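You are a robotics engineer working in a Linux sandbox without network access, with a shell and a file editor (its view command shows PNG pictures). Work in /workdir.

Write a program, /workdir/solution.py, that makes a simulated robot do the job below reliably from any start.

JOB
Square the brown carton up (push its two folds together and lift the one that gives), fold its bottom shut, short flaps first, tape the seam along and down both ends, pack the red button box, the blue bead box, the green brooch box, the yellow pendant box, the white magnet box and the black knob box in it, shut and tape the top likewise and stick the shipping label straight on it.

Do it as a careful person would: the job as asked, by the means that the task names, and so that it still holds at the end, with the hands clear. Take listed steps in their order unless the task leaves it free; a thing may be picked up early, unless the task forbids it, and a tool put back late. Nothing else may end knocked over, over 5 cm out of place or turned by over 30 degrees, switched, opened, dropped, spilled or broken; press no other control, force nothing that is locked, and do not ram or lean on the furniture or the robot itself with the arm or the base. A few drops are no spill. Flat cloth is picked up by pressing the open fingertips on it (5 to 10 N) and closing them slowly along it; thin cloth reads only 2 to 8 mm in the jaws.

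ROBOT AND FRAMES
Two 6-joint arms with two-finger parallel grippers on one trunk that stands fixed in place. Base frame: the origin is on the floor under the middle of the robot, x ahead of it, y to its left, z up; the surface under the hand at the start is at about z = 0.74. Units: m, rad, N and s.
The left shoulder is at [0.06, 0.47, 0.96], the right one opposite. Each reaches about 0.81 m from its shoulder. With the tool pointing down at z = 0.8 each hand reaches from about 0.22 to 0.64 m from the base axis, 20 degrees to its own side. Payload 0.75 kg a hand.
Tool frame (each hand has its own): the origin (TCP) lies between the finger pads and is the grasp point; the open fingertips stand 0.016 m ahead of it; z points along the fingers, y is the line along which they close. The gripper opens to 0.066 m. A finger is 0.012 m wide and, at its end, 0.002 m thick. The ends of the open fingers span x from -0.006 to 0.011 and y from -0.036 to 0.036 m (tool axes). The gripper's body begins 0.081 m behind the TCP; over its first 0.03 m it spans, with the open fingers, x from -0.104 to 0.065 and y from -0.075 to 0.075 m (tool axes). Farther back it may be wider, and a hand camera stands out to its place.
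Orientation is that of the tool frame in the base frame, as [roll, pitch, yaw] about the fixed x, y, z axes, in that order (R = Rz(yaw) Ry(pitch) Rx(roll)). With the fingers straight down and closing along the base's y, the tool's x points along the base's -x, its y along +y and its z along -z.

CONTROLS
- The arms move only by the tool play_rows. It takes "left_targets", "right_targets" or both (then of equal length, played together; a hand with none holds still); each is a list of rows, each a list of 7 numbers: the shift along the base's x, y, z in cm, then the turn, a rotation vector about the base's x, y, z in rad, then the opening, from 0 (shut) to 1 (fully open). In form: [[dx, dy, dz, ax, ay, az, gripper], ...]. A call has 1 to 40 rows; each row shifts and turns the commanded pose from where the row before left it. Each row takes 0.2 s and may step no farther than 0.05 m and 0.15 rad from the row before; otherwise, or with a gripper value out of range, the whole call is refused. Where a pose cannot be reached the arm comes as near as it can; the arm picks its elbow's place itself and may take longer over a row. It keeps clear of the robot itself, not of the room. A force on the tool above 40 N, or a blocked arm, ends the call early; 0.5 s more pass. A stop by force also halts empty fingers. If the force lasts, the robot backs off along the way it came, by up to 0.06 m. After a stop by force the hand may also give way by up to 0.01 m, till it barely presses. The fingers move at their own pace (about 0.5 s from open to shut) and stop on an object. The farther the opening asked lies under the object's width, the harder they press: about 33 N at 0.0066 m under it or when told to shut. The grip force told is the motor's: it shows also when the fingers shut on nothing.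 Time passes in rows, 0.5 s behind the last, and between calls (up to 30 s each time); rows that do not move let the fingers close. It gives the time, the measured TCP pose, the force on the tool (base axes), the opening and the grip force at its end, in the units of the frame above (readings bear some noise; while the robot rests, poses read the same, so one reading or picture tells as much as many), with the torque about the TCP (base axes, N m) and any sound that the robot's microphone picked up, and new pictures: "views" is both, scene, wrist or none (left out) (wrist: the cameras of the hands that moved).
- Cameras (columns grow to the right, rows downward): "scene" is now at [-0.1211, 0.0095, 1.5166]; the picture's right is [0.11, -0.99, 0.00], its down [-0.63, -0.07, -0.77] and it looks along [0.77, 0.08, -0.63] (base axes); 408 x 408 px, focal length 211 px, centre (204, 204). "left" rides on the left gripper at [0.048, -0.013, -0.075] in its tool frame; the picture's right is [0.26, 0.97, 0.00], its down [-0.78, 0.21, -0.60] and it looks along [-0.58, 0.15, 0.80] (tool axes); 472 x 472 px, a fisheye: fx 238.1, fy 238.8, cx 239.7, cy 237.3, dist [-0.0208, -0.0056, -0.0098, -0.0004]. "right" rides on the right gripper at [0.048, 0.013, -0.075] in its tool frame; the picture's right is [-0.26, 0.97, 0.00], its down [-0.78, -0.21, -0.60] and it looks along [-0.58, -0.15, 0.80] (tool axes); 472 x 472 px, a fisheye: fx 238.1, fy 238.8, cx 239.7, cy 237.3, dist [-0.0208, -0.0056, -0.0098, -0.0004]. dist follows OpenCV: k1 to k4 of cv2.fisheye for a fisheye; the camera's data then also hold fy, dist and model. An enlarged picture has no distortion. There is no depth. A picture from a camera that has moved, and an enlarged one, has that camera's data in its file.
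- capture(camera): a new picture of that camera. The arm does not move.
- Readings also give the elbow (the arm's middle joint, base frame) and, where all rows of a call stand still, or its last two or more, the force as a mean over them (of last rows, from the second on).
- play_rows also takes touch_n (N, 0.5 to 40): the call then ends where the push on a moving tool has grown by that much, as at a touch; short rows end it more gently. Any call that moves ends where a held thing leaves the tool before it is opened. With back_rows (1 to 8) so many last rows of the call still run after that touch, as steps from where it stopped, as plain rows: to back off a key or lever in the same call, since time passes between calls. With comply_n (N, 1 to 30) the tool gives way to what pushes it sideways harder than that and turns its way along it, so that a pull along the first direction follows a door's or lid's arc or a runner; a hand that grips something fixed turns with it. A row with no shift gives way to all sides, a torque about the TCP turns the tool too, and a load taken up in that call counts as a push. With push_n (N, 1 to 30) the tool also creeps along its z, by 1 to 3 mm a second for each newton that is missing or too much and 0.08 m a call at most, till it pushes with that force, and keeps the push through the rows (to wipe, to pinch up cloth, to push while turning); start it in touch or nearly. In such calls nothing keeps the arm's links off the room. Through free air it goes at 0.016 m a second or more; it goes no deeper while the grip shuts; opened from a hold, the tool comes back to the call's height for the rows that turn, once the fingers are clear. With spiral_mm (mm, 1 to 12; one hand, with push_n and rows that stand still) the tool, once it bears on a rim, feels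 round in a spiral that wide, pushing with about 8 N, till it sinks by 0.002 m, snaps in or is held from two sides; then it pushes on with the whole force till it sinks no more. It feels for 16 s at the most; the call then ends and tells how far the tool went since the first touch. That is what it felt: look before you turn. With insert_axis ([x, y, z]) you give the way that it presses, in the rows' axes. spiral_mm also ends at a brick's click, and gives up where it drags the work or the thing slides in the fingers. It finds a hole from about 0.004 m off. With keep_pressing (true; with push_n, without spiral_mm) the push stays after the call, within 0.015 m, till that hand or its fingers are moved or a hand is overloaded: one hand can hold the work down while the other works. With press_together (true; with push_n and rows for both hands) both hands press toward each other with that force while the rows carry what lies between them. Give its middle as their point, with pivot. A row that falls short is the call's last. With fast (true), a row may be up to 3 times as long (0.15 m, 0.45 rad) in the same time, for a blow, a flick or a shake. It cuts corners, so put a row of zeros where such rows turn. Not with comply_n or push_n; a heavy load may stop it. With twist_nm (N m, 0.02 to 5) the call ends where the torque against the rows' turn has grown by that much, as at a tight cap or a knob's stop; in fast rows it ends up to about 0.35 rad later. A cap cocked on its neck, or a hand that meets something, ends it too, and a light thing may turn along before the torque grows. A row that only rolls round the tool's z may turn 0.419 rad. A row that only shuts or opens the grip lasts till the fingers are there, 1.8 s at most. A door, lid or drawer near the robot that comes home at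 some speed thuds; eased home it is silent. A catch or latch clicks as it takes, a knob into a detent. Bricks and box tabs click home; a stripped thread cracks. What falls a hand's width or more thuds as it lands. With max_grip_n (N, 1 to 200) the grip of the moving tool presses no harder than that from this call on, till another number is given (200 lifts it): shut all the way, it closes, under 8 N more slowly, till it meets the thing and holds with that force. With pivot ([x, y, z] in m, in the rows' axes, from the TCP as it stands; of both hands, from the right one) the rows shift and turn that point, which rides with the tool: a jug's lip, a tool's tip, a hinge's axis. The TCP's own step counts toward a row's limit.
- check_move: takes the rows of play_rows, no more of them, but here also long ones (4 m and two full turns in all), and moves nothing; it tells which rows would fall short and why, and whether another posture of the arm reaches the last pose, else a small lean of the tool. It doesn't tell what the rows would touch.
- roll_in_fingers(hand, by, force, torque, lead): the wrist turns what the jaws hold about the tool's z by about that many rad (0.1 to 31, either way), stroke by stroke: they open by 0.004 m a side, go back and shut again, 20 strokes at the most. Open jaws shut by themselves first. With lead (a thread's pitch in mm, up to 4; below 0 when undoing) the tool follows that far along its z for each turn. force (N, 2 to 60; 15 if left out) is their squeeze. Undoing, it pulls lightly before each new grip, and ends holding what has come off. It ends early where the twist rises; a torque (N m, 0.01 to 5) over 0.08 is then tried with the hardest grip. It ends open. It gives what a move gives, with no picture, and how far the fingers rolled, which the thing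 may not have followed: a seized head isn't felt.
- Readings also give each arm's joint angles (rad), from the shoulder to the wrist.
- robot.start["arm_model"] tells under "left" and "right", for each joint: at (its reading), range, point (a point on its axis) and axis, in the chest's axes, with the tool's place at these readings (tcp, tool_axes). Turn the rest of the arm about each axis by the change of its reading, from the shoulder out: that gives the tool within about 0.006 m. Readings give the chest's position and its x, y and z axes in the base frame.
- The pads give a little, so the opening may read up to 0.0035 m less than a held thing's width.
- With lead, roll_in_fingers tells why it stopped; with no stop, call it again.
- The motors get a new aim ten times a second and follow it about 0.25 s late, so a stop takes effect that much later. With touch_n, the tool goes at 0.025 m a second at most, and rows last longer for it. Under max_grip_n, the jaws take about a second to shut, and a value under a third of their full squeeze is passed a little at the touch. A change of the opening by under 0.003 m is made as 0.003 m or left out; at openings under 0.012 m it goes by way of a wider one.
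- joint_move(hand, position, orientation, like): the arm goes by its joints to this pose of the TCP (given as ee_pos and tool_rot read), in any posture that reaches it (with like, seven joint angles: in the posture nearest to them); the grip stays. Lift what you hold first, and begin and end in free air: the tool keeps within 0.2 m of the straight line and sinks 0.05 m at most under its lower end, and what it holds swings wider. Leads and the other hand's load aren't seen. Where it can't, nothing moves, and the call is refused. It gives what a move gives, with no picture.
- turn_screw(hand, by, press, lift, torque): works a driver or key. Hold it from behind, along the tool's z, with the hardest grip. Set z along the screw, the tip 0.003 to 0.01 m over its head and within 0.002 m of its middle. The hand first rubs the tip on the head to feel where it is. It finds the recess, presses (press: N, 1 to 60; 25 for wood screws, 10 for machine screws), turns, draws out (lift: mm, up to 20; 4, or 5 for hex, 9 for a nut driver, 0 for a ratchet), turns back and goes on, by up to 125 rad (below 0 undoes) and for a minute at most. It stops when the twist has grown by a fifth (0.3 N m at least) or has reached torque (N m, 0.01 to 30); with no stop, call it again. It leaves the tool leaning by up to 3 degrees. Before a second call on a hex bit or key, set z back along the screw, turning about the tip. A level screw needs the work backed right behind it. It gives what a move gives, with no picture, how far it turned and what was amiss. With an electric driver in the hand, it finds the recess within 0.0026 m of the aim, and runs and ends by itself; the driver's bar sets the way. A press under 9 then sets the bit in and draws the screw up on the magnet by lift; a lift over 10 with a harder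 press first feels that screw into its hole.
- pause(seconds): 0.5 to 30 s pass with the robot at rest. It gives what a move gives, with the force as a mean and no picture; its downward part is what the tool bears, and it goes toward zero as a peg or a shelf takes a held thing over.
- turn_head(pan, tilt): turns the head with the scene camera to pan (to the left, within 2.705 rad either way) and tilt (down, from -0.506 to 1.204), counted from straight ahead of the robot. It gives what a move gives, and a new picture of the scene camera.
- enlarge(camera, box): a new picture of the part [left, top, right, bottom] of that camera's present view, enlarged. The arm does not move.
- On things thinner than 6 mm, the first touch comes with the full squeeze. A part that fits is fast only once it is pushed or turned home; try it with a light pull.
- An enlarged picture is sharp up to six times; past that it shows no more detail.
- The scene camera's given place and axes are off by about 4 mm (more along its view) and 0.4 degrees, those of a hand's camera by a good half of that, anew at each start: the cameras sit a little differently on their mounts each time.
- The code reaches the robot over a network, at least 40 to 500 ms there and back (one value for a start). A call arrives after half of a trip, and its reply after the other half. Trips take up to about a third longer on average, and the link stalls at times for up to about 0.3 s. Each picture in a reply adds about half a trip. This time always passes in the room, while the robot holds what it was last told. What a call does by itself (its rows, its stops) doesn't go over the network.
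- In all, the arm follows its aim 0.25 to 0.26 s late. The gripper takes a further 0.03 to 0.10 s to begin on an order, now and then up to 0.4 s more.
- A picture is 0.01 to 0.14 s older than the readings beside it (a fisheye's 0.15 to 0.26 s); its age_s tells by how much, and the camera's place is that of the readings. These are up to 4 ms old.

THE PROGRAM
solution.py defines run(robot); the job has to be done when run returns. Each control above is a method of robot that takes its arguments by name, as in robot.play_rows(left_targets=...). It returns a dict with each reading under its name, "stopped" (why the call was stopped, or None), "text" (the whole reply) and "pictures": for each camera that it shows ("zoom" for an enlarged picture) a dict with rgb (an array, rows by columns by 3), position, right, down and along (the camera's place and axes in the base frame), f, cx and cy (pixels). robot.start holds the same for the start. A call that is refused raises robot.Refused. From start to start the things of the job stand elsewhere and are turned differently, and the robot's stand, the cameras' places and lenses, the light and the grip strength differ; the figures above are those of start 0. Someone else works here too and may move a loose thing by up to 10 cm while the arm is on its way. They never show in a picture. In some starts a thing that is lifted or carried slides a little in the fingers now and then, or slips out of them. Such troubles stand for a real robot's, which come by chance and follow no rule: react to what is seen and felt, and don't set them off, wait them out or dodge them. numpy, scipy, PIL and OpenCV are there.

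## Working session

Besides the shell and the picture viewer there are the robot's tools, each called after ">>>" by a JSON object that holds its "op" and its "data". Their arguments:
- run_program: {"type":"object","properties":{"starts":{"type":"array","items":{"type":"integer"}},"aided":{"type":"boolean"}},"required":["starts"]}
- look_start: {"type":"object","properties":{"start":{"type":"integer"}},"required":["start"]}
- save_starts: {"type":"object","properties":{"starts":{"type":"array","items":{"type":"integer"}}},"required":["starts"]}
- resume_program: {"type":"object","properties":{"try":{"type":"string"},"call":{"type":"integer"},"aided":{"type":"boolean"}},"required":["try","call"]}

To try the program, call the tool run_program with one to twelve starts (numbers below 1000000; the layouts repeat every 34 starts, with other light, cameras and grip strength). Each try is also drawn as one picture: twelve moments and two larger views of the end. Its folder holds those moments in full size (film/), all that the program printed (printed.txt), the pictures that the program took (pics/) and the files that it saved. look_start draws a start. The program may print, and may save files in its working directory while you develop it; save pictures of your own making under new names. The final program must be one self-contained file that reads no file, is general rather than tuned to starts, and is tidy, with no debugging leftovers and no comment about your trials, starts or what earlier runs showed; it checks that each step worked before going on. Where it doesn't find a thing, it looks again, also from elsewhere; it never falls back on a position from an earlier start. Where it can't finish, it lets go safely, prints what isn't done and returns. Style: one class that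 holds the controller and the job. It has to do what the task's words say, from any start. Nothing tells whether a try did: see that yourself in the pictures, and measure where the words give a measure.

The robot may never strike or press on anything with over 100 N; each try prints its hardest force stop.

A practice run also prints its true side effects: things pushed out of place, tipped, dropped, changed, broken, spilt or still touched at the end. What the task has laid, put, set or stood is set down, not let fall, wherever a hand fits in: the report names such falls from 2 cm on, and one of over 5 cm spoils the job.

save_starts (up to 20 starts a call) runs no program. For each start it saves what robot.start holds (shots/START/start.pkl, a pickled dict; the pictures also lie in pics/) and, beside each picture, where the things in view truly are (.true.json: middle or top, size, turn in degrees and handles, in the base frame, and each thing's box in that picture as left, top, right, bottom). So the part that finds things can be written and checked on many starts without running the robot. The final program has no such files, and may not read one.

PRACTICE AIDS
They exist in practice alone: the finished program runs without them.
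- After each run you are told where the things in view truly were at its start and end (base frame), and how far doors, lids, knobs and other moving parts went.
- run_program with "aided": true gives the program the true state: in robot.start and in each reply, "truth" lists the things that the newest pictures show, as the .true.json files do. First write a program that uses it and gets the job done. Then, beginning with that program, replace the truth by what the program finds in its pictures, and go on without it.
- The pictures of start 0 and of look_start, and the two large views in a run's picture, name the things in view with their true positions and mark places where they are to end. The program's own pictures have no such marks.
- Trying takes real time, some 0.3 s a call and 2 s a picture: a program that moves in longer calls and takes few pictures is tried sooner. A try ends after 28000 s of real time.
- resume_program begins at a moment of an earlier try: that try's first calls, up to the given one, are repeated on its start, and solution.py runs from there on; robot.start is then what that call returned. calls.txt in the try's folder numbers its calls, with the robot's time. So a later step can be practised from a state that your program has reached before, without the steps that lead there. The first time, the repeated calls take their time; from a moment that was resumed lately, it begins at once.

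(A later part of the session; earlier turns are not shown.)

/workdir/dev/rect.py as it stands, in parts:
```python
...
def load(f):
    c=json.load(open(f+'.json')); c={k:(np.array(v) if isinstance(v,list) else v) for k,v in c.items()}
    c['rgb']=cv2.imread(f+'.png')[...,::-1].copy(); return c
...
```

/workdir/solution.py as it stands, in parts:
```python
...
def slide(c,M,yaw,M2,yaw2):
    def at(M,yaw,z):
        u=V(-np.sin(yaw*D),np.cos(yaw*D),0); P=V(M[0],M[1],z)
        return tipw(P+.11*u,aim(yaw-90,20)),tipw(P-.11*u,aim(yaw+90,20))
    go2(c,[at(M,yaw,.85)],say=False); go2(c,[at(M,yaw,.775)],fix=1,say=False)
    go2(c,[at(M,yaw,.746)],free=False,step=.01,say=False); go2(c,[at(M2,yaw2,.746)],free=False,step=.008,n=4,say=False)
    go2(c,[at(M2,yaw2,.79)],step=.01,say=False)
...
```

```bash
cd /workdir && for d in runs/*; do n=$(ls $d/pics 2>/dev/null | wc -l); echo -n "$d:$n:$(ls $d | tr '\n' ',') "; done | fold -w 4000 | head -c 5000; echo; ls shots | head -30; ls shots/4 shots/4/* ; du -sh runs shots pics
```

```text
runs/002_start1:1:pics, runs/003_start1:0:all.png,calls.txt,carton.png,film.png,gun.png,printed.txt,right.png,sheet.png,solution.py, runs/005_start4:0:calls.txt,film.png,printed.txt,sheet.png,solution.py, runs/006_start4:0:calls.txt,film.png,printed.txt,sheet.png,solution.py, runs/007_start14:0:calls.txt,film.png,log.pkl,printed.txt,solution.py,views.pkl, runs/007_start4:0:calls.txt,film.png,log.pkl,printed.txt,solution.py,views.pkl, runs/008_start4:0:calls.txt,film.png,printed.txt,solution.py,views.pkl, runs/009_start4:0:calls.txt,film.png,printed.txt,sheet.png,solution.py, runs/010_start4:0:calls.txt,film.png,printed.txt,solution.py, runs/011_start4:0:calls.txt,film.png,printed.txt,sheet.png,solution.py, runs/012_start4:0:calls.txt,ctl.pkl,film.png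,printed.txt,sheet.png,solution.py, runs/013_start4:0:calls.txt,film.png,printed.txt,sheet.png,solution.py, runs/014_start4:0:calls.txt,film.png,printed.txt,solution.py, runs/015_start4:0:calls.txt,film.png,printed.txt,sheet.png,solution.py, runs/016_start4:0:calls.txt,film.png,printed.txt,solution.py, runs/017_start4:0:calls.txt,film.png,printed.txt,sheet.png,solution.py, runs/018_start4:0:calls.txt,film.png,printed.txt,sheet.png,solution.py, runs/019_start4:0:calls.txt,ctl.pkl,film.png,printed.txt,sheet.png,solution.py, runs/020_start4:0:calls.txt,ctl.pkl,film.png,printed.txt,sheet.png,solution.py, runs/021_start4:0:calls.txt,ctl.pkl,film.png,printed.txt,solution.py, runs/022_start4:0:calls.txt,film.png,printed.txt,solution.py, runs/023_start4:0:calls.txt,film.png,printed.txt,solution.py, runs/024_start4:0:calls.txt,film.png,printed.txt,sheet.png,solution.py, runs/025_start4:0:calls.txt,film.png,printed.txt,solution.py, runs/026_start4:0:calls.txt,film.png,printed.txt,solution.py, runs/027_start4:0:calls.txt,ctl.pkl,film.png,printed.txt,sheet.png,solution.py, runs/028_start4:0:calls.txt,ctl.pkl,film.png,printed.txt,sheet.png,solution.py, runs/029_start4:0:calls.txt,ctl.pkl,film.png,printed.txt,sheet.png,solution.py, runs/030_start4:0:calls.txt,ctl.pkl,film.png,printed.txt,sheet.png,solution.py, runs/031_start4:0:calls.txt,ctl.pkl,film.png,printed.txt,sheet.png,solution.py, runs/032_start4:0:calls.txt,ctl.pkl,film.png,printed.txt,sheet.png,solution.py, runs/033_start4:0:calls.txt,ctl.pkl,ctl0.pkl,film.png,printed.txt,sheet.png,solution.py, runs/034_start4:0:calls.txt,ctl.pkl,film.png,printed.txt,sheet.png,solution.py, runs/035_start4:0:calls.txt,film.png,printed.txt,sheet.png,solution.py, runs/036_start4:0:calls.txt,film.png,printed.txt,sheet.png,solution.py, runs/037_start16:0:printed.txt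,solution.py, runs/037_start4:0:printed.txt,solution.py, runs/037_start6:0:printed.txt,solution.py, runs/038_start10:0:cal.pkl,calls.txt,film.png,hang.txt,printed.txt,solution.py, runs/038_start16:0:cal.pkl,calls.txt,film.png,hang.txt,printed.txt,solution.py, runs/038_start4:0:cal.pkl,calls.txt,film.png,hang.txt,printed.txt,solution.py, runs/039_start10:0:cal.pkl,calls.txt,film.png,hang.txt,printed.txt,sheet.png,solution.py, runs/039_start14:0:cal.pkl,calls.txt,film.png,hang.txt,printed.txt,sheet.png,solution.py, runs/039_start16:0:cal.pkl,calls.txt,film.png,hang.txt,printed.txt,sheet.png,solution.py, runs/039_start2:0:cal.pkl,calls.txt,film.png,hang.txt,printed.txt,sheet.png,solution.py, runs/039_start4:0:cal.pkl,calls.txt,film.png,hang.txt,printed.txt,sheet.png,solution.py, runs/040_start4:0:calls.txt,ctl.pkl,film.png,hang.txt,printed.txt,sheet.png,solution.py, runs/041_start4:0:calls.txt,film.png,hang.txt,printed.txt,sheet.png,solution.py, runs/042_start4:0:calls.txt,ctl.pkl,film.png,hang.txt,printed.txt,sheet.png,solution.py, runs/043_start4:0:calls.txt,film.png,hang.txt,printed.txt,sheet.png,solution.py, runs/044_start4:0:calls.txt,ctl.pkl,film.png,hang.txt,printed.txt,sheet.png,solution.py, runs/045_start4:0:calls.txt,ctl.pkl,film.png,hang.txt,printed.txt,sheet.png,solution.py, runs/046_start4:0:calls.txt,ctl.pkl,film.png,hang.txt,printed.txt,sheet.png,solution.py, runs/047_start10:0:calls.
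txt,ctl.pkl,film.png,hang.txt,log.pkl,printed.txt,solution.py, runs/047_start16:0:calls.txt,ctl.pkl,film.png,hang.txt,log.pkl,printed.txt,solution.py, runs/047_start4:0:calls.txt,ctl.pkl,film.png,hang.txt,log.pkl,printed.txt,solution.py, runs/048_start4:0:calls.txt,ctl.pkl,film.png,hang.txt,printed.txt,sheet.png,solution.py, runs/049_start4:0:calls.txt,ctl.pkl,film.png,hang.txt,printed.txt,sheet.png,solution.py, runs/050_start4:0:calls.txt,ctl.pkl,film.png,hang.txt,printed.txt,sheet.png,solution.py, runs/051_start4:0:calls.txt,ctl.pkl,film.png,hang.txt,printed.txt,sheet.png,solution.py, runs/052_start4:0:calls.txt,ctl.pkl,film.png,hang.txt,printed.txt,sheet.png,solution.py, runs/053_start4:0:calls.txt,ctl.pkl,film.png,hang.txt,printed.txt,sheet.png,solution.py, runs/054_start4:0:calls.txt,ctl.pkl,ctl0.pkl,film.png,hang.txt,printed.txt,sheet.png,solution.py, runs/055_start4:0:calls.txt,ctl.pkl,film.png,hang.txt,printed.txt,sheet.png,solution.py, runs/056_start4:0:calls.txt,ctl.pkl,film
0
1
10
11
12
13
14
15
16
17
18
19
2
3
4
5
6
7
8
9
shots/4/start.pkl

shots/4:
pics
start.pkl

shots/4/pics:
000_left.json
000_left.png
000_left.true.json
000_right.json
000_right.png
000_right.true.json
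000_scene.json
000_scene.png
000_scene.true.json
205M	runs
53M	shots
4.0K	pics
```

View /workdir/runs/039_start4/sheet.png

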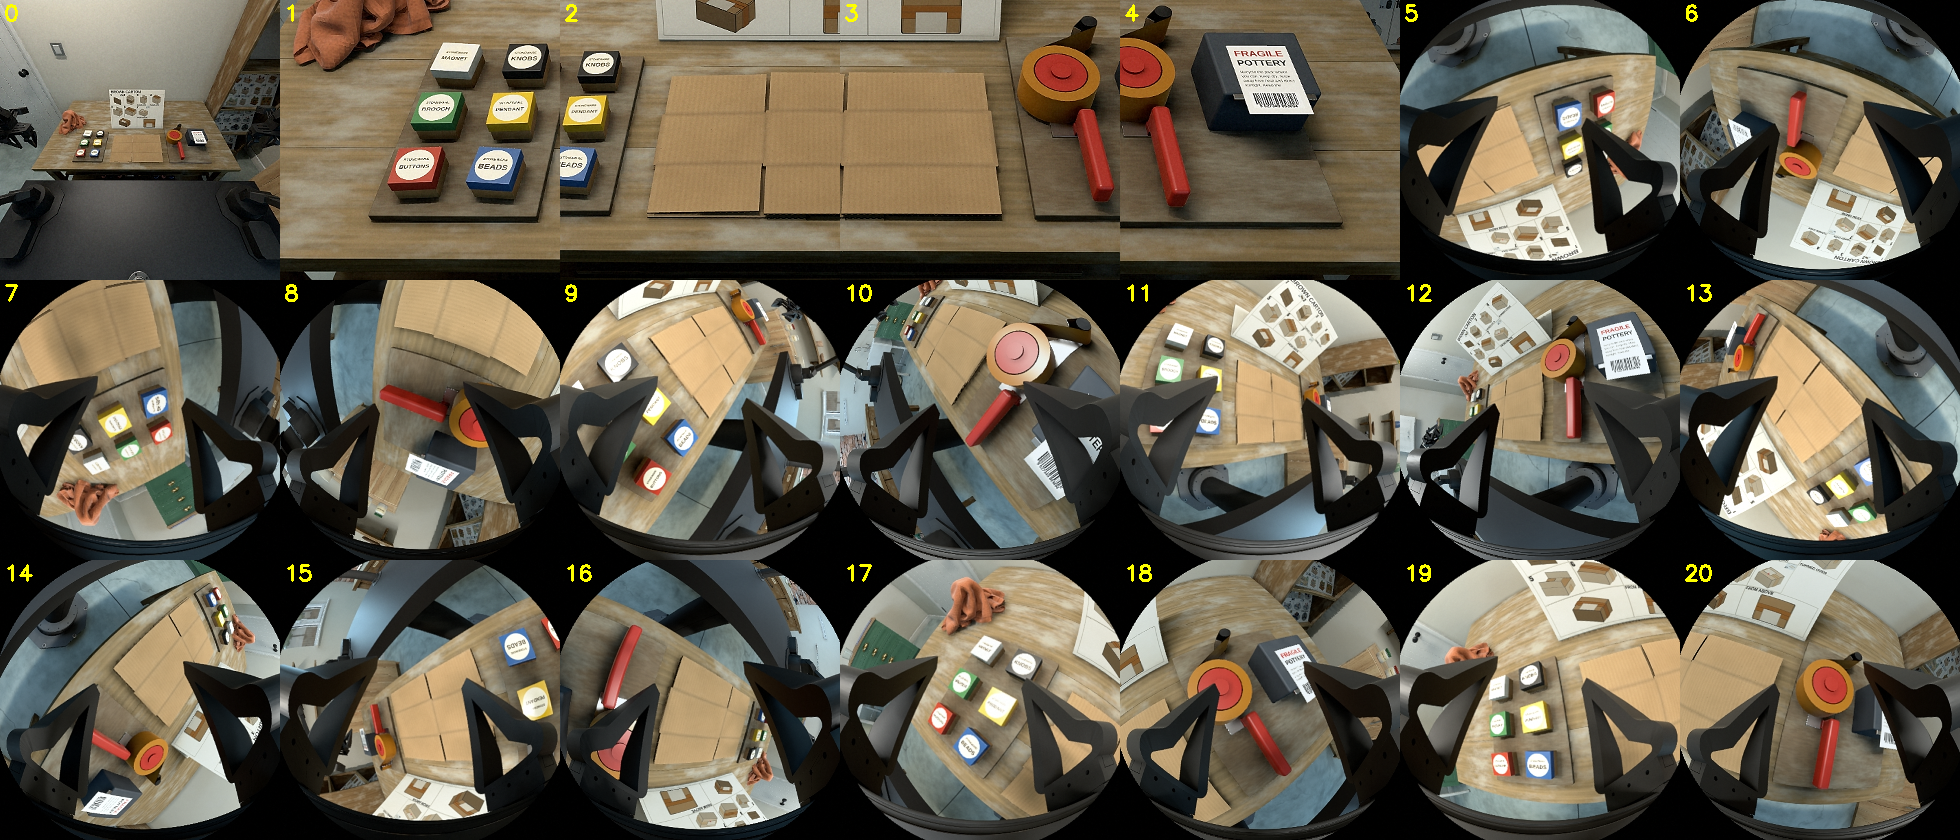

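View /workdir/runs/063_start4/sheet.png

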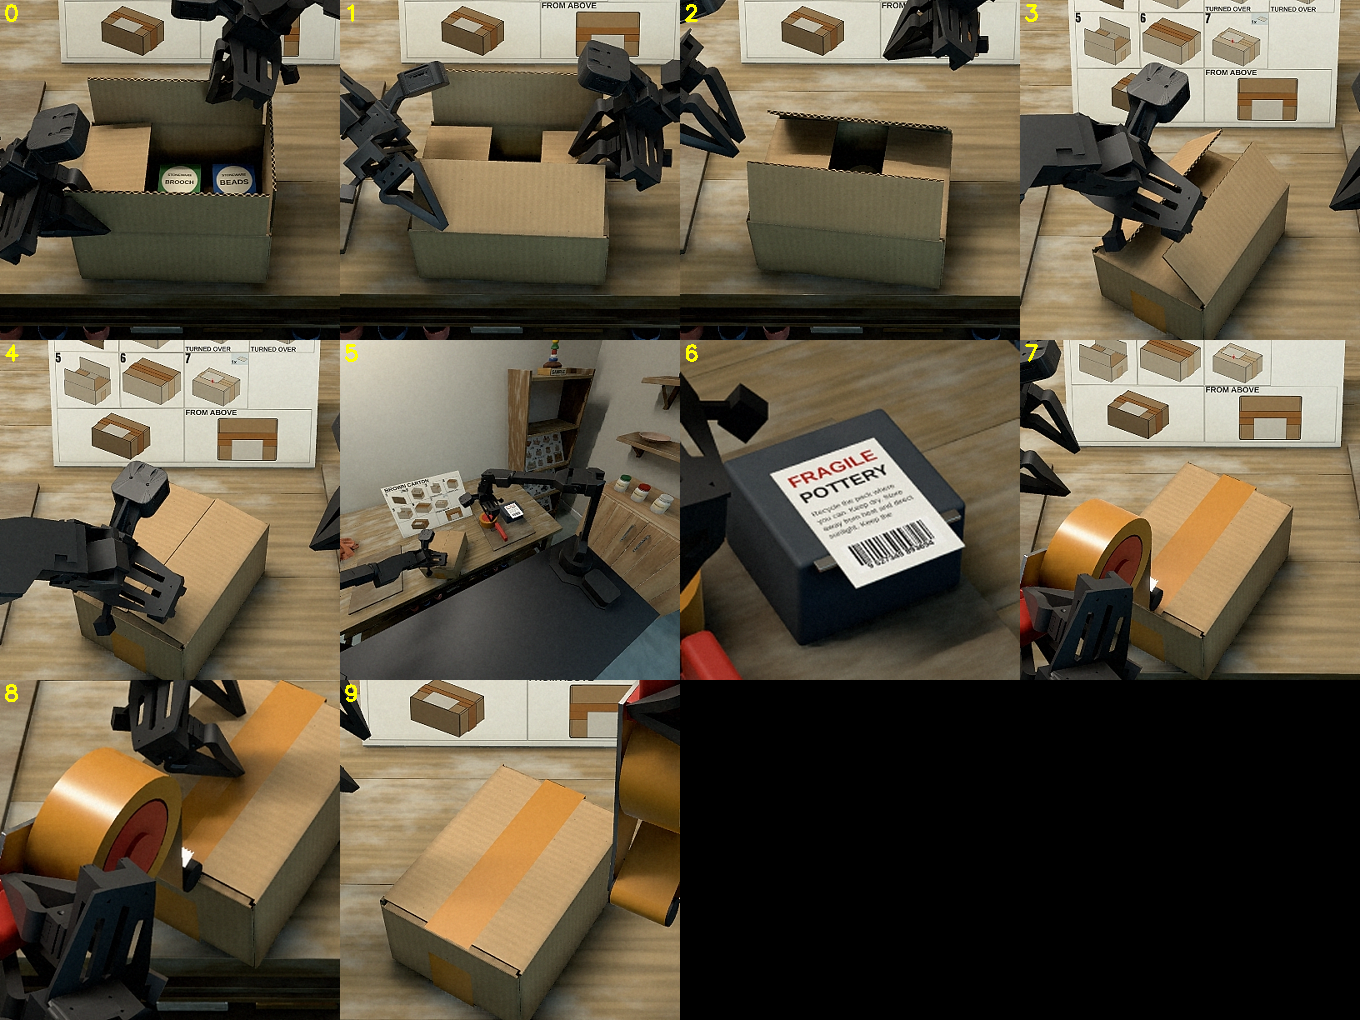

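```bash
cd /workdir && python3 - <<'E'
import json
for c in ('scene',):
    d=json.load(open(f'shots/4/pics/000_{c}.true.json'))
    for t in d['things']: print(t)
    print({k:v for k,v in d.items() if k!='things'})
E
cat runs/063_start4/printed.txt | cut -c1-220 | head -90; nproc; free -g
```

```text
{'name': 'red button box', 'centre': [0.395, 0.397, 0.769], 'size': [0.052, 0.052, 0.034], 'yaw': -87.0, 'tilt': 0, 'foot_top_z': [0.752, 0.786], 'box': [102, 251, 119, 265]}
{'name': 'brown carton inside', 'top': [0.423, 0.1, 0.818], 'size': [0.198, 0.138], 'yaw': -90.0}
{'name': 'blue bead box', 'centre': [0.395, 0.303, 0.769], 'size': [0.052, 0.052, 0.034], 'yaw': -94.0, 'tilt': 0, 'foot_top_z': [0.752, 0.786], 'box': [124, 250, 140, 265]}
{'name': 'green brooch box', 'centre': [0.485, 0.397, 0.769], 'size': [0.052, 0.052, 0.034], 'yaw': -89.0, 'tilt': 0, 'foot_top_z': [0.752, 0.786], 'box': [109, 235, 125, 248]}
{'name': 'yellow pendant box', 'centre': [0.485, 0.303, 0.769], 'size': [0.052, 0.052, 0.034], 'yaw': -87.0, 'tilt': 0, 'foot_top_z': [0.752, 0.786], 'box': [130, 235, 144, 248]}
{'name': 'white magnet box', 'centre': [0.575, 0.397, 0.769], 'size': [0.052, 0.052, 0.034], 'yaw': -94.0, 'tilt': 0, 'foot_top_z': [0.752, 0.786], 'box': [115, 222, 130, 234]}
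{'name': 'black knob box', 'centre': [0.575, 0.303, 0.769], 'size': [0.052, 0.052, 0.034], 'yaw': -89.0, 'tilt': 0, 'foot_top_z': [0.752, 0.786], 'box': [134, 222, 147, 234]}
{'name': 'shipping label', 'centre': [0.5, -0.407, 0.827], 'size': [0.076, 0.114, 0.0], 'yaw': -90.0, 'tilt': 0, 'foot_top_z': [0.826, 0.828]}
{'name': 'brown carton back bottom flap', 'centre': [0.379, -0.05, 0.751], 'handles': [[0.349, -0.084, 0.751]], 'moves': 'turns', 'axis': [0.0, -1.0, 0.0], 'pivot': [0.417, -0.05, 0.751], 'now': 0.0, 'shut_open': [90.0, 0.0], 'box': [188, 253, 234, 269]}
{'name': 'brown carton front bottom flap', 'centre': [0.379, 0.1, 0.742], 'handles': [[0.349, 0.134, 0.742]], 'moves': 'turns', 'axis': [0.0, 1.0, 0.0], 'pivot': [0.417, 0.1, 0.742], 'now': 0.0, 'shut_open': [90.0, 0.0], 'box': [154, 255, 200, 271]}
{'name': 'brown carton left bottom flap', 'centre': [0.383, 0.13, 0.748], 'handles': [[0.353, 0.106, 0.749]], 'moves': 'turns', 'axis': [0.0, -1.0, 0.03], 'pivot': [0.421, 0.13, 0.748], 'now': 0.0, 'shut_open': [90.0, 0.0], 'box': [154, 254, 187, 270]}
{'name': 'brown carton back wall', 'centre': [0.466, -0.05, 0.751], 'moves': 'turns', 'axis': [-1.0, 0.0, 0.0], 'pivot': [0.466, -0.155, 0.749], 'now': 178.0, 'shut_open': [90.0, 0.0], 'box': [188, 237, 233, 254]}
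{'name': 'brown carton left wall', 'centre': [0.465, 0.13, 0.748], 'moves': 'turns', 'axis': [-1.0, 0.0, 0.0], 'pivot': [0.466, 0.055, 0.749], 'now': 2.0, 'shut_open': [90.0, 0.0], 'box': [156, 239, 188, 255]}
{'name': 'brown carton back top flap', 'centre': [0.552, -0.05, 0.751], 'handles': [[0.582, -0.05, 0.751]], 'moves': 'turns', 'axis': [0.0, 1.0, 0.0], 'pivot': [0.514, -0.05, 0.751], 'now': 0.0, 'shut_open': [90.0, 0.0], 'box': [189, 226, 229, 238]}
{'name': 'brown carton front top flap', 'centre': [0.552, 0.1, 0.742], 'handles': [[0.582, 0.1, 0.742]], 'moves': 'turns', 'axis': [0.0, -1.0, 0.0], 'pivot': [0.514, 0.1, 0.742], 'now': 0.0, 'shut_open': [90.0, 0.0]}
{'name': 'brown carton left top flap', 'centre': [0.548, 0.13, 0.748], 'handles': [[0.578, 0.13, 0.748]], 'moves': 'turns', 'axis': [0.0, 1.0, -0.03], 'pivot': [0.51, 0.13, 0.748], 'now': 0.0, 'shut_open': [90.0, 0.0], 'box': [159, 228, 188, 240]}
{'time_s': 0.0}
    C[0.466, 0.045, 0.79] yaw-91.0 tilt90 ftf=-33 in[0.389, 0.047, 0.748] -91.0 ltf=1 lw=90 rtf=-0 rw=90
t457 l[313  87 894] e[-2  0  4] r0.4 F[-9  6  5] w2.2/33 r[468   3 895] e[ 4 -2  5] r0.7 F[14  9  0] w2.2/32
    C[0.466, 0.046, 0.79] yaw-91.0 tilt90 btf=0 bw=90 ftf=0 in[0.39, 0.047, 0.748] -91.0 ltf=1 lw=90 rtf=-0 rw=90
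    C[0.466, 0.046, 0.79] yaw-91.0 tilt90 btf=-14 fbf=90 ftf=0 in[0.39, 0.047, 0.748] -91.0 ltf=1 rbf=90 rtf=-0 rw=90
    C[0.466, 0.046, 0.79] yaw-91.0 tilt90 btf=-14 fbf=90 ftf=0 in[0.39, 0.047, 0.748] -91.0 ltf=1 rbf=90 rtf=-0 rw=90
t468 l[406 110 843] e[ 10 -10  26] r4.5 F[-1  0 24]
    C[0.466, 0.046, 0.79] yaw-91.0 tilt90 btf=-14 fbf=90 ftf=-0 in[0.389, 0.047, 0.748] -91.0 lbf=90 ltf=106 lw=90 rtf=-0
    C[0.466, 0.046, 0.79] yaw-91.0 tilt90 btf=-14 fbf=90 ftf=0 in[0.389, 0.047, 0.748] -91.0 ltf=54 rbf=90 rtf=-0 rw=90
t476 l[315 123 855] e[-1 -3  3] r1.0 F[ 2 -2  6] w30.3/0
    C[0.466, 0.046, 0.79] yaw-91.0 tilt90 btf=-14 bw=90 ftf=0 in[0.389, 0.047, 0.748] -91.0 lbf=90 ltf=88 lw=90 rtf=-0
t478 l[314 123 854] e[-2 -3  2] r0.8 F[ 1 -1  7] w2.6/33
    C[0.467, 0.046, 0.79] yaw-91.0 tilt90 btf=-3 bw=90 ftf=0 in[0.39, 0.047, 0.748] -91.0 lbf=90 ltf=82 lw=90 rtf=-0
t489 r[406 -25 855] e[ 2  2 12] r1.2 F[4 5 6] w26.3/0
    C[0.466, 0.046, 0.79] yaw-91.0 tilt90 btf=-2 bw=90 fbf=90 ftf=-11 lbf=90 ltf=83 lw=90 rbf=90 rtf=88 rw=90
t492 l[328 126 849] e[3 0 0] r1.9 F[-4  3  1] w3.3/33
    C[0.466, 0.047, 0.79] yaw-92.0 tilt90 btf=48 bw=90 fbf=90 ftf=-11 lbf=90 ltf=90 lw=90 rbf=90 rtf=92 rw=90
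t501 r[420   7 859] e[3 1 7] r1.3 F[2 2 8] w0.0/23
    C[0.462, 0.044, 0.79] yaw-93.0 tilt90 btf=50 bw=90 ftf=88 ltf=90 lw=90 rtf=90 rw=90
    C[0.469, 0.039, 0.79] yaw-96.0 tilt90 btf=18 bw=90 ftf=39 ltf=86 lw=90 rtf=85 rw=90
    C[0.469, 0.039, 0.79] yaw-96.0 tilt90 btf=18 bw=90 ftf=39 ltf=86 lw=90 rtf=85 rw=90
t516 l[464 135 821] e[ 9 10  2] r1.5 F[14  0 -2] r[327 -37 817] e[-4 -7 -3] r1.0 F[-12 -16   6]
    C[0.471, 0.042, 0.79] yaw-95.0 tilt90 btf=18 bw=90 ftf=39 ltf=86 lw=90 rtf=85 rw=90
t519 l[368 125 820] e[4 6 0] r0.9 F[3 5 1] r[467 -75 816] e[ 11 -17  -3] r1.5 F[ -6 -16   2]
    C[0.454, 0.092, 0.79] yaw-30.0 tilt90 btf=18 bw=90 ftf=38 ltf=86 lw=90 rtf=85 rw=90
    C[0.45, 0.092, 0.79] yaw-30.0 tilt90 btf=18 bw=90 ftf=38 ltf=86 lw=90 rtf=85 rw=90
t530 l[422  63 858] e[ 1 -4 11] r1.5 F[ 2 -2  6] w0.0/26 r[404 -13 858] e[ 3  3 10] r1.6 F[3 1 9] w0.0/26
    C[0.452, 0.096, 0.79] yaw-30.0 tilt90 btf=90 bw=90 ftf=90 ltf=90 lw=90 rtf=90 rw=90
    C[0.452, 0.096, 0.79] yaw-30.0 tilt90 btf=45 bw=90 ftf=47 ltf=87 lw=90 rtf=87 rw=90
t541 l[352  63 862] e[ 5 -5 16] r2.6 F[-2 -1 12]
    C[0.452, 0.096, 0.79] yaw-30.0 tilt90 btf=83 bw=90 ftf=86 ltf=89 lw=90 rtf=89 rw=90
    C[0.452, 0.096, 0.79] yaw-30.0 tilt90 btf=83 bw=90 ftf=86 ltf=89 lw=90 rtf=89 rw=90
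t554 r[ 469 -276  772] e[3 2 2] r0.5 F[-5 -2  3] w45.9/0
t555 r[ 469 -277  771] e[3 1 1] r0.5 F[8 3 4] w46.2/1
t556 r[ 465 -278  771] e[-1  0  1] r0.3 F[7 2 2] w21.8/33
   gun in tool [ 38. -19.   7.] [-47.  -2. -32.] beta 25.0 yaw 0.1
t561 r[ 502 -198 1114] e[-4  0  3] r0.7 F[ 0 -1 -8] w21.8/33
   gun in tool [ 40. -14.   7.] [-44.   3. -33.] beta 25.3 yaw 0.2
   gun in tool [ 40. -14.   7.] [-44.   3. -33.] beta 25.3 yaw 0.2
   gun in tool [ 41. -15.   8.] [-43.   3. -32.] beta 25.4 yaw -0.7
   gun in tool [ 41. -15.   8.] [-43.   2. -32.] beta 25.5 yaw 0.1
    ['heard: rip'] None
(-0.088, -0.045, -8)  s -117 lat -3 z -45 dq [21.  6.  1.  7. 16. 59.] q5 0.47
    ['heard: rip'] None
(-0.088, -0.004, -8)  s -112 lat -2 z 0 dq [18. 11.  3.  9.  8. 52.] q5 0.51
(-0.09, 0.022, -8)  s -95 lat -1 z 24 dq [ 9.  0.  7.  4. -9. -1.] q5 0.56
(-0.097, 0.018, -8)  s -100 lat -0 z 19 dq [0. 0. 0. 0. 0. 0.] q5 0.57
    ['heard: rip'] None
(-0.097, -0.018, -10)  s -93 lat 8 z 8 dq [  3.  35.  -3. -24.  14. -42.] q5 0.54
    ['heard: rip, rip, rip'] None
(-0.01, -0.018, -12)  s -7 lat 7 z 7 dq [ -3.  37.  -4. -26.  12. -12.] q5 0.40
    C[0.452, 0.096, 0.79] yaw-30.0 tilt90 btf=90 bw=90 ftf=90 ltf=90 lw=90 rtf=90 rw=90
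    ['heard: rip, rip'] None
(0.05, -0.018, -12)  s 56 lat 8 z 7 dq [-11.  36.   1. -11.  20. -25.] q5 0.27
    ['heard: rip'] None
(0.098, -0.018, -5)  s 104 lat 5 z 5 dq [-12.  37.   0.  54.  13. -68.] q5 0.07
    C[0.452, 0.096, 0.79] yaw-30.0 tilt90 btf=90 bw=90 ftf=90 ltf=90 lw=90 rtf=90 rw=90
   gun in tool [ 41. -14.   7.] [-45.   1. -30.] beta 23.4 yaw 1.4
(0.098, 0.018, -5)  s 101 lat -1 z 18 dq [0. 0. 0. 0. 0. 0.] q5 0.09
(0.105, 0.018, 55)  s 106 lat 1 z 20 dq [0. 0. 0. 0. 0. 0.] q5 0.82
   gun in tool [ 37. -15.   8.] [-47.   1. -32.] beta 25.1 yaw 0.8
    C[0.452, 0.096, 0.79] yaw-30.0 tilt90 btf=90 bw=90 ftf=90 ltf=90 lw=90 rtf=90 rw=90
t599 l[439  36 858] e[ 3 -2 14] r1.8 F[-1  3 12]
(0.126, -0.006, 55)  s 121 lat 1 z -10 dq [0. 0. 0. 0. 0. 0.] q5 0.86
(0.088, -0.006, 55)  s 109 lat 2 z 5 dq [-26.  18.  14. -17.   3.  -1.] q5 0.81
(0.088, -0.04, 55)  s 111 lat 13 z 0 dq [-40.  37.  19.  34.  -0.  49.] q5 0.82
    C[0.454, 0.094, 0.79] yaw-30.0 tilt90 btf=90 bw=90 ftf=90 ltf=90 lw=90 rtf=90 rw=90
(0.125, -0.04, 55)  s 128 lat -0 z -40 dq [0. 0. 0. 0. 0. 0.] q5 0.88
(0.16, -0.02, 50)  s 163 lat 4 z -16 dq [0. 0. 0. 0. 0. 0.] q5 0.85
(0.17, 0.04, 30)  s 165 lat -3 z 41 dq [0. 0. 0. 0. 0. 0.] q5 0.66
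    C[0.454, 0.094, 0.79] yaw-30.0 tilt90 btf=90 bw=90 ftf=90 ltf=90 lw=90 rtf=90 rw=90
    ['heard: snap'] None
    C[0.453, 0.101, 0.79] yaw-31.0 tilt90 btf=90 bw=90 ftf=90 ltf=90 lw=90 rtf=90 rw=90
t624 r[ 466 -279  850] e[ 0 -1 -1] r0.2 F[ 2  1 -1] w21.8/33
   gun in tool [ 38. -19.   4.] [-49.  -1. -28.] beta 20.4 yaw -0.9
t626 r[ 464 -279  772] e[-2 -1  2] r0.4 F[-6 -2  7] w21.8/33
   gun in tool [ 38. -18.   9.] [-46.  -1. -34.] beta 26.9 yaw -0.2
{'name': 'red tape gun', 'centre': [0.502, -0.257, 0.781], 'size': [0.307, 0.125, 0.058], 'yaw': -1.0, 'tilt': 0, 'foot_top_z': [0.752, 0.81], 'handles': [[0.408, -0.272, 0.781]]}
2
               total        used        free      shared  buff/cache   available
Mem:               3           0           3           0           0           3
Swap:              0           0           0
```

```bash
cd /workdir && grep -l "slide(c" runs/*/solution.py | while read f; do n=$(grep -c "slide(c" $f); [ $n -gt 1 ] && echo $f $n; done; grep -n "slide(" dev/e*.py | head; python3 - <<'E'
import json,numpy as np
for s in range(20):
    T={}
    for c in ('scene','left','right'):
        for t in json.load(open(f'shots/{s}/pics/000_{c}.true.json'))['things']: T[t['name']]=t
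    o=f'{s:2d} '
    M=None
    if 'brown carton inside' in T:
        t=T['brown carton inside']; y=np.radians(t['yaw']); C=np.array(t['top'][:2])+.042*np.array([-np.sin(y),np.cos(y)]); M=C+.075*np.array([np.cos(y),np.sin(y)]); o+=f'M {M.round(3)} yaw {t["yaw"]+90:4.0f} '
    B=np.array([t['centre'][:2] for n,t in T.items() if n.endswith(' box')])
    if len(B): o+=f'boxes{len(B)} x {B[:,0].min():.3f}-{B[:,0].max():.3f} y {B[:,1].min():.3f}-{B[:,1].max():.3f} '
    for n in ('red tape gun','shipping label'):
        if n in T: o+=f"{n[-5:]} {T[n]['centre'][:2]} {T[n]['yaw']:.0f} "
    print(o,[ (n,t['centre'][:2]) for n,t in T.items() if 'carton' not in n and 'box' not in n and n not in('red tape gun','shipping label')])
E
```

```text
runs/020_start4/solution.py 2
runs/021_start4/solution.py 2
runs/022_start4/solution.py 2
runs/023_start4/solution.py 2
runs/025_start4/solution.py 2
runs/026_start4/solution.py 2
dev/e12.py:9:        slide(c,C[:2]-.075*V(-np.sin(yaw*D),np.cos(yaw*D)),yaw,(.44,.033),0); c.shot(); c.ims.pop(); a0=180-c.T['back wall']['now']
 0 M [0.483 0.112] yaw  -15 boxes6 x 0.393-0.581 y 0.381-0.491 e gun [0.49, -0.173] 3 label [0.493, -0.32] -87  [('order board', [0.487, 0.436])]
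 1 M [0.41  0.009] yaw  -32 boxes6 x 0.373-0.468 y 0.277-0.457 label [0.445, -0.469] -86  [('order board', [0.421, 0.367])]
 2 M [ 0.438 -0.034] yaw   23 boxes6 x 0.307-0.488 y 0.239-0.336 label [0.413, -0.471] -87  []
 3 M [ 0.426 -0.049] yaw    3 boxes6 x 0.345-0.529 y 0.235-0.339 label [0.435, -0.449] -91  []
 4 M [0.465 0.025] yaw    0 boxes6 x 0.395-0.575 y 0.303-0.397 label [0.5, -0.407] -90  []
 5 M [ 0.444 -0.016] yaw   13 boxes6 x 0.345-0.527 y 0.253-0.351 label [0.428, -0.473] -89  []
 6 M [ 0.43  -0.018] yaw  -13 boxes6 x 0.396-0.583 y 0.244-0.354 label [0.483, -0.435] -91  [('order board', [0.489, 0.299])]
 7 M [ 0.396 -0.039] yaw   11 boxes6 x 0.330-0.510 y 0.231-0.325 label [0.449, -0.467] -92  []
 8 M [ 0.454 -0.031] yaw  -26 boxes6 x 0.399-0.581 y 0.251-0.350 label [0.5, -0.457] -90  [('order board', [0.49, 0.3])]
 9 M [ 0.402 -0.028] yaw   13 boxes6 x 0.345-0.525 y 0.253-0.347 label [0.431, -0.476] -89  []
10 M [ 0.429 -0.003] yaw   -4 boxes6 x 0.337-0.520 y 0.274-0.374 label [0.449, -0.414] -88  []
11 M [ 0.406 -0.045] yaw   -2 boxes6 x 0.345-0.451 y 0.254-0.440 label [0.45, -0.476] -84  []
12 M [0.465 0.025] yaw    0 boxes6 x 0.361-0.466 y 0.360-0.546 label [0.5, -0.407] -90  []
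13 M [ 0.41 -0.01] yaw   18 boxes6 x 0.294-0.391 y 0.295-0.477 label [0.396, -0.475] -94  []
14 M [ 0.464 -0.058] yaw    0 boxes6 x 0.305-0.491 y 0.245-0.351 label [0.466, -0.467] -90  [('order board', [0.398, 0.298]), ('orange t-shirt', [0.659, 0.521])]
15 M [0.402 0.123] yaw  -14 boxes6 x 0.373-0.468 y 0.400-0.580 label [0.479, -0.375] -88  [('order board', [0.42, 0.49])]
16 M [0.439 0.028] yaw    9 boxes6 x 0.384-0.567 y 0.295-0.396 label [0.477, -0.406] -88  [('order board', [0.475, 0.345])]
17 M [0.389 0.057] yaw    3 boxes6 x 0.359-0.539 y 0.329-0.424 label [0.428, -0.361] -91  []
18 M [ 0.417 -0.092] yaw   21 boxes6 x 0.357-0.538 y 0.208-0.305 label [0.449, -0.525] -85  []
19 M [0.456 0.076] yaw   13 boxes6 x 0.351-0.540 y 0.337-0.451 e gun [0.435, -0.195] -1 label [0.428, -0.343] -91  []
```

```bash
cd /workdir && cat dev/e12.py; for r in 020 025 026; do echo == $r; cat runs/${r}_start4/printed.txt | cut -c1-200 | head -30; done; echo; cat runs/027_start4/printed.txt | cut -c1-200 | head -40; cat runs/033_start4/printed.txt | cut -c1-200 | head -30
```

```text
def tipl(P,R,g=1):
    """trailing (lowest) corner on the height of P, leading corner over P"""
    p=P-R@V(-.006,0,.016); p[2]=P[2]-(R@V(.006,0,.016))[2]; return (p,R,g)
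def main(c):
    g=.4
    c.go(left=(V(.44,.2,.9),aim(-90,15),1),right=(V(.44,-.15,.9),aim(90,15),1),say=False)
    for lL,lR,hc,ov in TR:
        c.shot(); c.ims.pop(); C=c.carton(); yaw=c.T['inside']['yaw']+90
        slide(c,C[:2]-.075*V(-np.sin(yaw*D),np.cos(yaw*D)),yaw,(.44,.033),0); c.shot(); c.ims.pop(); a0=180-c.T['back wall']['now']
        x,yB=c.carton()[:2]+V(0,.105)
        L=lambda a,z,dx=0: tipl(V(x+dx,yB-a,.74+z),aim(-90,lL),g)
        R=lambda b,z,dx=0: tipl(V(x+dx,yB-.36+b,.74+z),aim(90,lR),g)
        c.go(left=L(-.012,.03),right=R(-.005,.03),say=False)
        c.go(left=L(-.012,-.01),right=R(-.005,-.01),free=False,step=.01,say=False)
        eL,eR=[c.pos(h)[2]-c.p[h][2]-.01 for h in('left','right')]
        want=eR+hc-.012*np.sin(lR*D); z=want
        c.go(left=L(-.012,eL-.006),right=[R(-.005,z),R(.004,z)],free=False,step=.005,say=False)
        for i in range(6):
            err=c.pos('right')[2]-R(0,want)[0][2]
            if abs(err)<.0006: break
            z-=np.clip(err,-.003,.003); c.go(right=R(.004+.0005*(i+1),z),free=False,say=False,hold=1)
        k=ov/2; dx=-k*.3
        c.go(left=[L(-.002,eL-.006),L(k-.002,eL-.009,dx)],right=[R(.008,z),R(k+.002,z-.002,dx)],free=False,step=.005,say=False)
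        z0=c.pos('right')[2]-R(0,want)[0][2]; z1=c.pos('left')[2]-L(0,eL)[0][2]
        c.go(right=R(k+.003,z+.022,dx),free=False,step=.006,say=False)
        c.shot(); c.ims=[]; a1=180-c.T['back wall']['now']
        print(lL,lR,hc,ov,f'e {eL*1000:.0f} {eR*1000:.0f} it{i} err{err*1000:.1f} zL {z1*1000:.1f} zR {z0*1000:.1f} {a0:.1f}-> {a1:.1f} F',c.F('left')[1],c.F('right')[1],c.T['back wall']['centre'][2])
        c.go(left=[L(k,eL-.006),L(-.012,.002),L(-.012,.03)],right=[R(k,z+.003),R(-.005,z+.003),R(-.005,.03)],free=False,step=.012,say=False)
TR=[(22,22,h,.04) for h in(.0045,.012,.006,.0105,.0075,.009)]+[(15,22,.0075,.04),(15,22,.009,.04),(22,22,.008,.028),(22,15,.008,.04),(22,22,.006,.055),(22,22,.0105,.055)]
== 020
    bbf=0 btf=0 bw=178 fbf=0 ftf=0 in[0.399, 0.113, 0.818] -90.0 lbf=0 ltf=0 lw=2
t14 l[441 233 762] e[0 1 6] r0.6 F[ 2 -1  2] r[ 441 -156  761] e[0 0 5] r0.3 F[-5 -3  3]
t16 l[445 218 761] e[ 4 10  5] r1.5 F[-9 11  7] r[ 446 -144  759] e[  5 -11   3] r0.8 F[ -9 -14   2]
t18 l[443 220 765] e[2 3 4] r0.9 F[ 4 -2  0] r[ 443 -123  827] e[ 2 -3 -2] r0.8 F[ 7  4 -3]
    btf=0 bw=178 fbf=0 ftf=0 in[0.405, 0.155, 0.837] -94.0 lbf=0 ltf=0 lw=2
t20 l[450 201 770] e[ 9 17  7] r1.7 F[-4 21 17] r[ 452 -121  873] e[ 12 -15  -4] r1.9 F[ 7 -9  1]
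    btf=0 bw=178 fbf=0 ftf=0 in[0.415, 0.156, 0.849] -93.0 lbf=0 ltf=0 lw=2
t22 l[442 150 800] e[ 2  4 -1] r1.0 F[-1  4 -2] r[ 449 -102  893] e[ 9 -2  2] r1.2 F[6 1 0]
    bbf=0 btf=0 bw=178 fbf=0 ftf=0 in[0.415, 0.175, 0.853] -94.0 lbf=0 ltf=0 lw=2
t24 l[440 128 855] e[ 0  2 -3] r1.0 F[-2  0 -4] r[447 -67 902] e[ 7 -1  6] r1.0 F[-7 -8  2]
    bbf=0 btf=0 bw=178 fbf=-0 ftf=0 in[0.411, 0.205, 0.856] -94.0 lbf=1 ltf=0 lw=2
t25 l[441 109 877] e[ 1  0 -5] r1.0 F[-1  1 -4] r[448 -50 900] e[ 8 -1  5] r1.1 F[-9 -9  3]
    bbf=0 btf=0 bw=178 ftf=0 in[0.413, 0.223, 0.856] -94.0 lw=2 rbf=-0 rtf=-0 rw=2
t26 l[441  90 899] e[ 1  0 -5] r1.0 F[-1  1 -4] r[447 -34 898] e[ 7 -1  4] r1.2 F[ -7 -10   3]
    bbf=0 btf=0 bw=178 fbf=-0 ftf=0 in[0.414, 0.24, 0.855] -95.0 rbf=-0 rtf=-0 rw=2
t28 l[443 126 862] e[3 0 5] r0.9 F[ 2 -2  3] r[444 -64 893] e[ 4  3 -3] r1.2 F[ 7  6 -3]
    bbf=0 btf=0 bw=178 fbf=0 ftf=0 in[0.41, 0.198, 0.818] -95.0 ltf=0 lw=2 rw=2
t30 l[440 148 805] e[0 2 4] r1.0 F[2 0 2] r[443 -97 890] e[ 3  3 -1] r1.1 F[ 7  5 -3]
    bbf=0 btf=0 bw=178 fbf=0 ftf=0 in[0.41, 0.198, 0.818] -95.0 lbf=-0 ltf=0 lw=2
t32 l[438 185 795] e[-2  2  0] r1.0 F[ 5 -3 -4] r[ 445 -134  917] e[5 3 0] r0.7 F[ 8  4 -3]
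    bbf=0 btf=0 bw=178 fbf=0 ftf=0 in[0.41, 0.198, 0.818] -95.0 lbf=-0 ltf=0 lw=2
== 025
15 15 0 0.004 0.036 e -2 2 zL 7.1 zR 5.4 -> 2 2 F -3.8 0.8 0.751
15 15 0 0.002 0.036 e -1 2 zL 6.0 zR 4.8 -> 2 2 F -1.9 -0.9 0.751
15 15 0 0 0.036 e -1 2 zL 5.9 zR 0.7 -> 2 2 F 4.6 -6.1 0.805
15 15 0 0.006 0.036 e -2 2 zL 5.5 zR 11.4 -> 2 2 F -1.5 0.3 0.751
15 25 0 0.002 0.036 e -2 3 zL 6.2 zR 3.1 -> 2 2 F 1.7 -7.0 0.804
15 25 0 0 0.036 e -1 3 zL 6.0 zR 3.1 -> 2 2 F 2.7 -7.5 0.802
25 15 0 0.004 0.036 e 1 2 zL 4.6 zR 5.1 -> 2 2 F -0.7 -0.3 0.751
25 15 0 0.002 0.036 e -1 2 zL 1.7 zR 5.2 -> 2 2 F -1.2 -0.6 0.751
25 25 0 0.001 0.036 e 1 3 zL 2.0 zR 3.5 -> 2 2 F -1.2 0.1 0.751
8 15 0 0.004 0.036 e -1 1 zL 3.6 zR 5.6 -> 2 2 F 6.0 -14.1 0.803
15 15 -0.005 0.004 0.036 e -1 2 zL -0.3 zR 3.7 -> 15 35 F 8.4 -10.5 0.832
15 15 0.002 0.004 0.036 e -1 2 zL 3.8 zR 2.7 -> 18 36 F 3.3 -4.3 0.837
15 15 0 0.004 0.05 e -2 1 zL 2.3 zR 1.3 -> 18 36 F 10.8 -8.9 0.835
15 15 0 0 0.05 e -2 2 zL 6.0 zR -0.1 -> 15 29 F 13.0 -11.2 0.822
8 8 0 0.002 0.04 e -1 1 zL 5.7 zR 3.3 -> 14 17 F 10.5 -10.2 0.817
30 30 -0.002 0 0.04 e 2 4 zL 2.8 zR 4.3 -> 6 6 F -0.4 -0.2 0.762
== 026
22 22 0.0045 0.04 e -1 2 it4 err-0.1 zL -1.6 zR -0.4 2.0-> 2.0 F 26.0 -9.1 0.755
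22 22 0.012 0.04 e -1 2 it0 err-0.0 zL -1.0 zR 4.2 2.0-> 2.0 F 4.0 -0.2 0.751
22 22 0.006 0.04 e -2 2 it2 err0.3 zL -0.7 zR -1.9 2.0-> 2.3 F 20.6 -12.9 0.757
22 22 0.0105 0.04 e -0 2 it3 err0.3 zL -2.5 zR -0.5 2.0-> 2.0 F 7.6 -0.4 0.751
22 22 0.0075 0.04 e -0 2 it5 err-1.4 zL -2.2 zR -3.2 2.0-> 2.0 F 22.5 -13.8 0.762
22 22 0.009 0.04 e -1 2 it3 err-0.0 zL -1.8 zR -0.4 2.0-> 2.0 F 15.2 -1.1 0.749
15 22 0.0075 0.04 e -2 2 it3 err-0.5 zL -0.1 zR -0.0 2.0-> 3.1 F 25.5 -11.4 0.758
15 22 0.009 0.04 e -2 2 it3 err0.5 zL -0.4 zR -0.6 2.0-> 2.0 F 15.4 -0.6 0.75
22 22 0.008 0.028 e -2 2 it5 err1.0 zL -1.1 zR 0.8 2.0-> 2.0 F 12.4 -0.4 0.749
22 15 0.008 0.04 e -1 1 it3 err0.1 zL -2.4 zR 0.0 2.0-> 2.0 F 8.3 1.6 0.749
22 22 0.006 0.055 e -1 2 it3 err0.2 zL -1.4 zR -2.1 2.0-> 2.0 F 3.0 -13.0 0.752
22 22 0.0105 0.055 e -3 2 it1 err-0.1 zL 0.8 zR 3.9 56.5-> 34.4 F 2.3 -1.4 0.83

    bbf=0 bw=153 in[0.434, 0.109, 0.82] -91.0 lbf=0 ltf=0 lw=27 rbf=-0
t14 l[457 194 754] e[ 4 14 -5] r1.5 F[3 9 0] r[ 460 -116  886] e[ 7 -6  6] r1.0 F[ 7 -3  6]
    C[0.469, 0.078, 0.745] yaw-90.0 tilt2 bbf=0 bw=118 fbf=0 in[0.427, 0.075, 0.822] -90.0 lbf=0 ltf=0 lw=62 rbf=-0
t15 l[449 174 774] e[  2  11 -12] r1.7 F[ 8  4 -5] r[ 454 -113  894] e[ 7 -3  6] r1.2 F[8 0 5]
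    C[0.463, 0.059, 0.756] yaw-89.0 tilt8 bbf=0 bw=103 fbf=0 in[0.421, 0.047, 0.832] -89.0 lbf=0 ltf=0 lw=78 rbf=1
t16 l[441 151 799] e[  1   9 -11] r1.5 F[ 7  3 -5] r[ 448 -109  900] e[ 8 -2  7] r1.6 F[7 1 5]
    C[0.458, 0.039, 0.77] yaw-89.0 tilt16 bbf=0 bw=86 fbf=0 in[0.416, 0.017, 0.844] -89.0 lbf=0 ltf=0 lw=94 rbf=1
t18 l[442 138 825] e[  2   6 -11] r1.7 F[-2  4 -5] r[445 -91 903] e[ 5 -2  6] r1.1 F[-7 -6  2]
    C[0.457, 0.031, 0.784] yaw-89.0 tilt24 bbf=0 bw=70 fbf=0 in[0.415, 0.0, 0.854] -89.0 lbf=0 ltf=0 lw=110 rbf=1
t19 l[444 124 851] e[ 4  3 -9] r2.1 F[-1  4 -3] r[446 -71 903] e[ 6 -3  4] r1.0 F[-6 -9  3]
    C[0.458, 0.022, 0.797] yaw-89.0 tilt32 bbf=0 bw=53 fbf=0 in[0.416, -0.019, 0.862] -89.0 lbf=0 ltf=0 lw=127 rbf=1
t20 l[451 116 874] e[11 11 -8] r2.4 F[-2 13 -3] r[451 -59 903] e[ 11 -10   4] r1.2 F[-10 -19   6]
    C[0.463, 0.026, 0.81] yaw-90.0 tilt41 bw=45 in[0.421, -0.024, 0.868] -90.0 lbf=0 ltf=0 lw=135 rbf=1 rtf=-0 rw=135
t22 l[461 119 880] e[ 21  33 -20] r3.1 F[3 0 2] r[461 -55 903] e[ 21 -26   6] r2.4 F[4 3 2]
   STOP stopped in row 3 (right hand): the force on the tool passed its limit at 40 N (the readings are from after the stop); the commanded pose is now the measured one ['stops so far: 1, the hardest 
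    C[0.473, 0.033, 0.813] yaw-90.0 tilt43 bw=45 in[0.431, -0.02, 0.869] -90.0 lbf=0 ltf=0 lw=135 rbf=1 rtf=-0 rw=135
t24 l[437 126 856] e[-3  0 -3] r0.7 F[2 0 2] r[440 -75 902] e[ 0 -1  2] r0.8 F[8 4 0]
   STOP None ['stops so far: 1, the hardest at 40 N']
    C[0.456, 0.033, 0.804] yaw-88.0 tilt35 bw=57 in[0.411, -0.012, 0.865] -88.0 lbf=0 ltf=0 lw=123 rbf=1 rtf=-0 rw=123
t25 l[437 150 808] e[-3  2 -1] r0.7 F[3 1 3] r[ 439 -115  896] e[-1 -1  1] r0.8 F[ 7  4 -1]
   STOP None ['stops so far: 1, the hardest at 40 N']
    C[0.457, 0.043, 0.781] yaw-89.0 tilt21 bw=87 in[0.411, 0.016, 0.85] -89.0 lbf=0 ltf=0 lw=93 rbf=1 rtf=-0 rw=93
t27 l[434 180 801] e[-6 -1 -5] r1.5 F[ 6 -3 -5] r[ 437 -147  916] e[-3  1 -2] r0.7 F[ 7  4 -2]
   STOP None ['stops so far: 1, the hardest at 40 N']
    C[0.448, 0.057, 0.742] yaw-89.0 tilt0 bw=106 in[0.406, 0.056, 0.818] -89.0 lbf=0 ltf=0 lw=74 rbf=1 rtf=-0 rw=74
t46 r[475 -21 968] e[0 0 5] r0.8 F[7 5 5] w2.2/33
    C[0.328, 0.064, 0.865] yaw-92.0 tilt90 bbf=1 btf=0 bw=105 fbf=1 in[0.405, 0.061, 0.907] -92.0 lbf=0 lw=75 rbf=-0 rw=75
t52 l[416 142 973] e[ 0  2 -1] r0.3 F[-7  6  0]
    C[0.322, 0.034, 0.865] yaw-92.0 tilt90 bbf=1 bw=94 fbf=1 in[0.398, 0.031, 0.907] -92.0 lbf=3 lw=86 rbf=-0 rw=86
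t53 l[416 133 972] e[ 0  2 -1] r0.4 F[-7  6  0]
    C[0.321, 0.021, 0.864] yaw-92.0 tilt90 bbf=1 bw=89 fbf=1 in[0.398, 0.018, 0.907] -92.0 lbf=4 lw=91 rbf=-0 rw=91
t54 l[416 126 970] e[ 1  4 -1] r0.5 F[-7  8  1]
    C[0.321, 0.02, 0.864] yaw-92.0 tilt90 bbf=1 bw=88 fbf=1 in[0.398, 0.017, 0.907] -92.0 lbf=10 lw=92 rbf=-0 rw=92
t55 l[419 108 962] e[4 5 1] r0.6 F[-6  9  2]
    C[0.322, 0.019, 0.864] yaw-92.0 tilt90 bbf=1 bw=88 fbf=1 in[0.398, 0.016, 0.906] -92.0 lbf=28 lw=92 rbf=-0 rw=92
t57 l[420  91 952] e[ 6  3 11] r1.9 F[-7 11  9]
    C[0.324, 0.019, 0.864] yaw-93.0 tilt90 bbf=-0 bw=88 fbf=1 in[0.4, 0.015, 0.906] -93.0 lbf=47 lw=92 rbf=-0 rw=92
t58 l[418  84 943] e[ 3  1 14] r2.5 F[-5  6  9]
    C[0.324, 0.02, 0.864] yaw-93.0 tilt90 bbf=-0 bw=89 fbf=1 in[0.401, 0.015, 0.906] -93.0 lbf=64 lw=91 rbf=-0 rw=91
t61 l[415 128 966] e[ 0  1 -7] r0.7 F[ 7 -4 -1]
    C[0.324, 0.02, 0.864] yaw-93.0 tilt90 bbf=1 bw=89 fbf=1 in[0.401, 0.016, 0.906] -93.0 lbf=32 lw=91 rbf=-0 rw=91
t64 l[417  84 936] e[ 3  0 19] r2.7 F[-10  11  14]
    C[0.325, 0.02, 0.864] yaw-93.0 tilt90 bbf=1 bw=89 fbf=1 in[0.402, 0.016, 0.906] -93.0 lbf=70 lw=91 rbf=-0 rw=91
t65 l[415  85 915] e[ 0 -2 10] r2.1 F[-7  5  8]
    C[0.325, 0.027, 0.864] yaw-93.0 tilt90 bbf=1 bw=92 fbf=1 in[0.402, 0.023, 0.906] -93.0 lbf=104 ltf=0 lw=88 rbf=-0
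t66 l[412  91 898] e[-3 -3  4] r1.4 F[ 0 -4  5]
    C[0.323, 0.033, 0.864] yaw-93.0 tilt90 bbf=1 bw=93 fbf=1 in[0.399, 0.029, 0.906] -93.0 lbf=129 ltf=0 lw=87 rbf=-0
t70 l[415 115 962] e[ 0  1 -6] r0.7 F[ 7 -4  0]
    C[0.323, 0.034, 0.864] yaw-94.0 tilt90 bbf=1 bw=92 fbf=1 in[0.4, 0.029, 0.906] -94.0 lbf=73 lw=88 rbf=-0 rw=88
```

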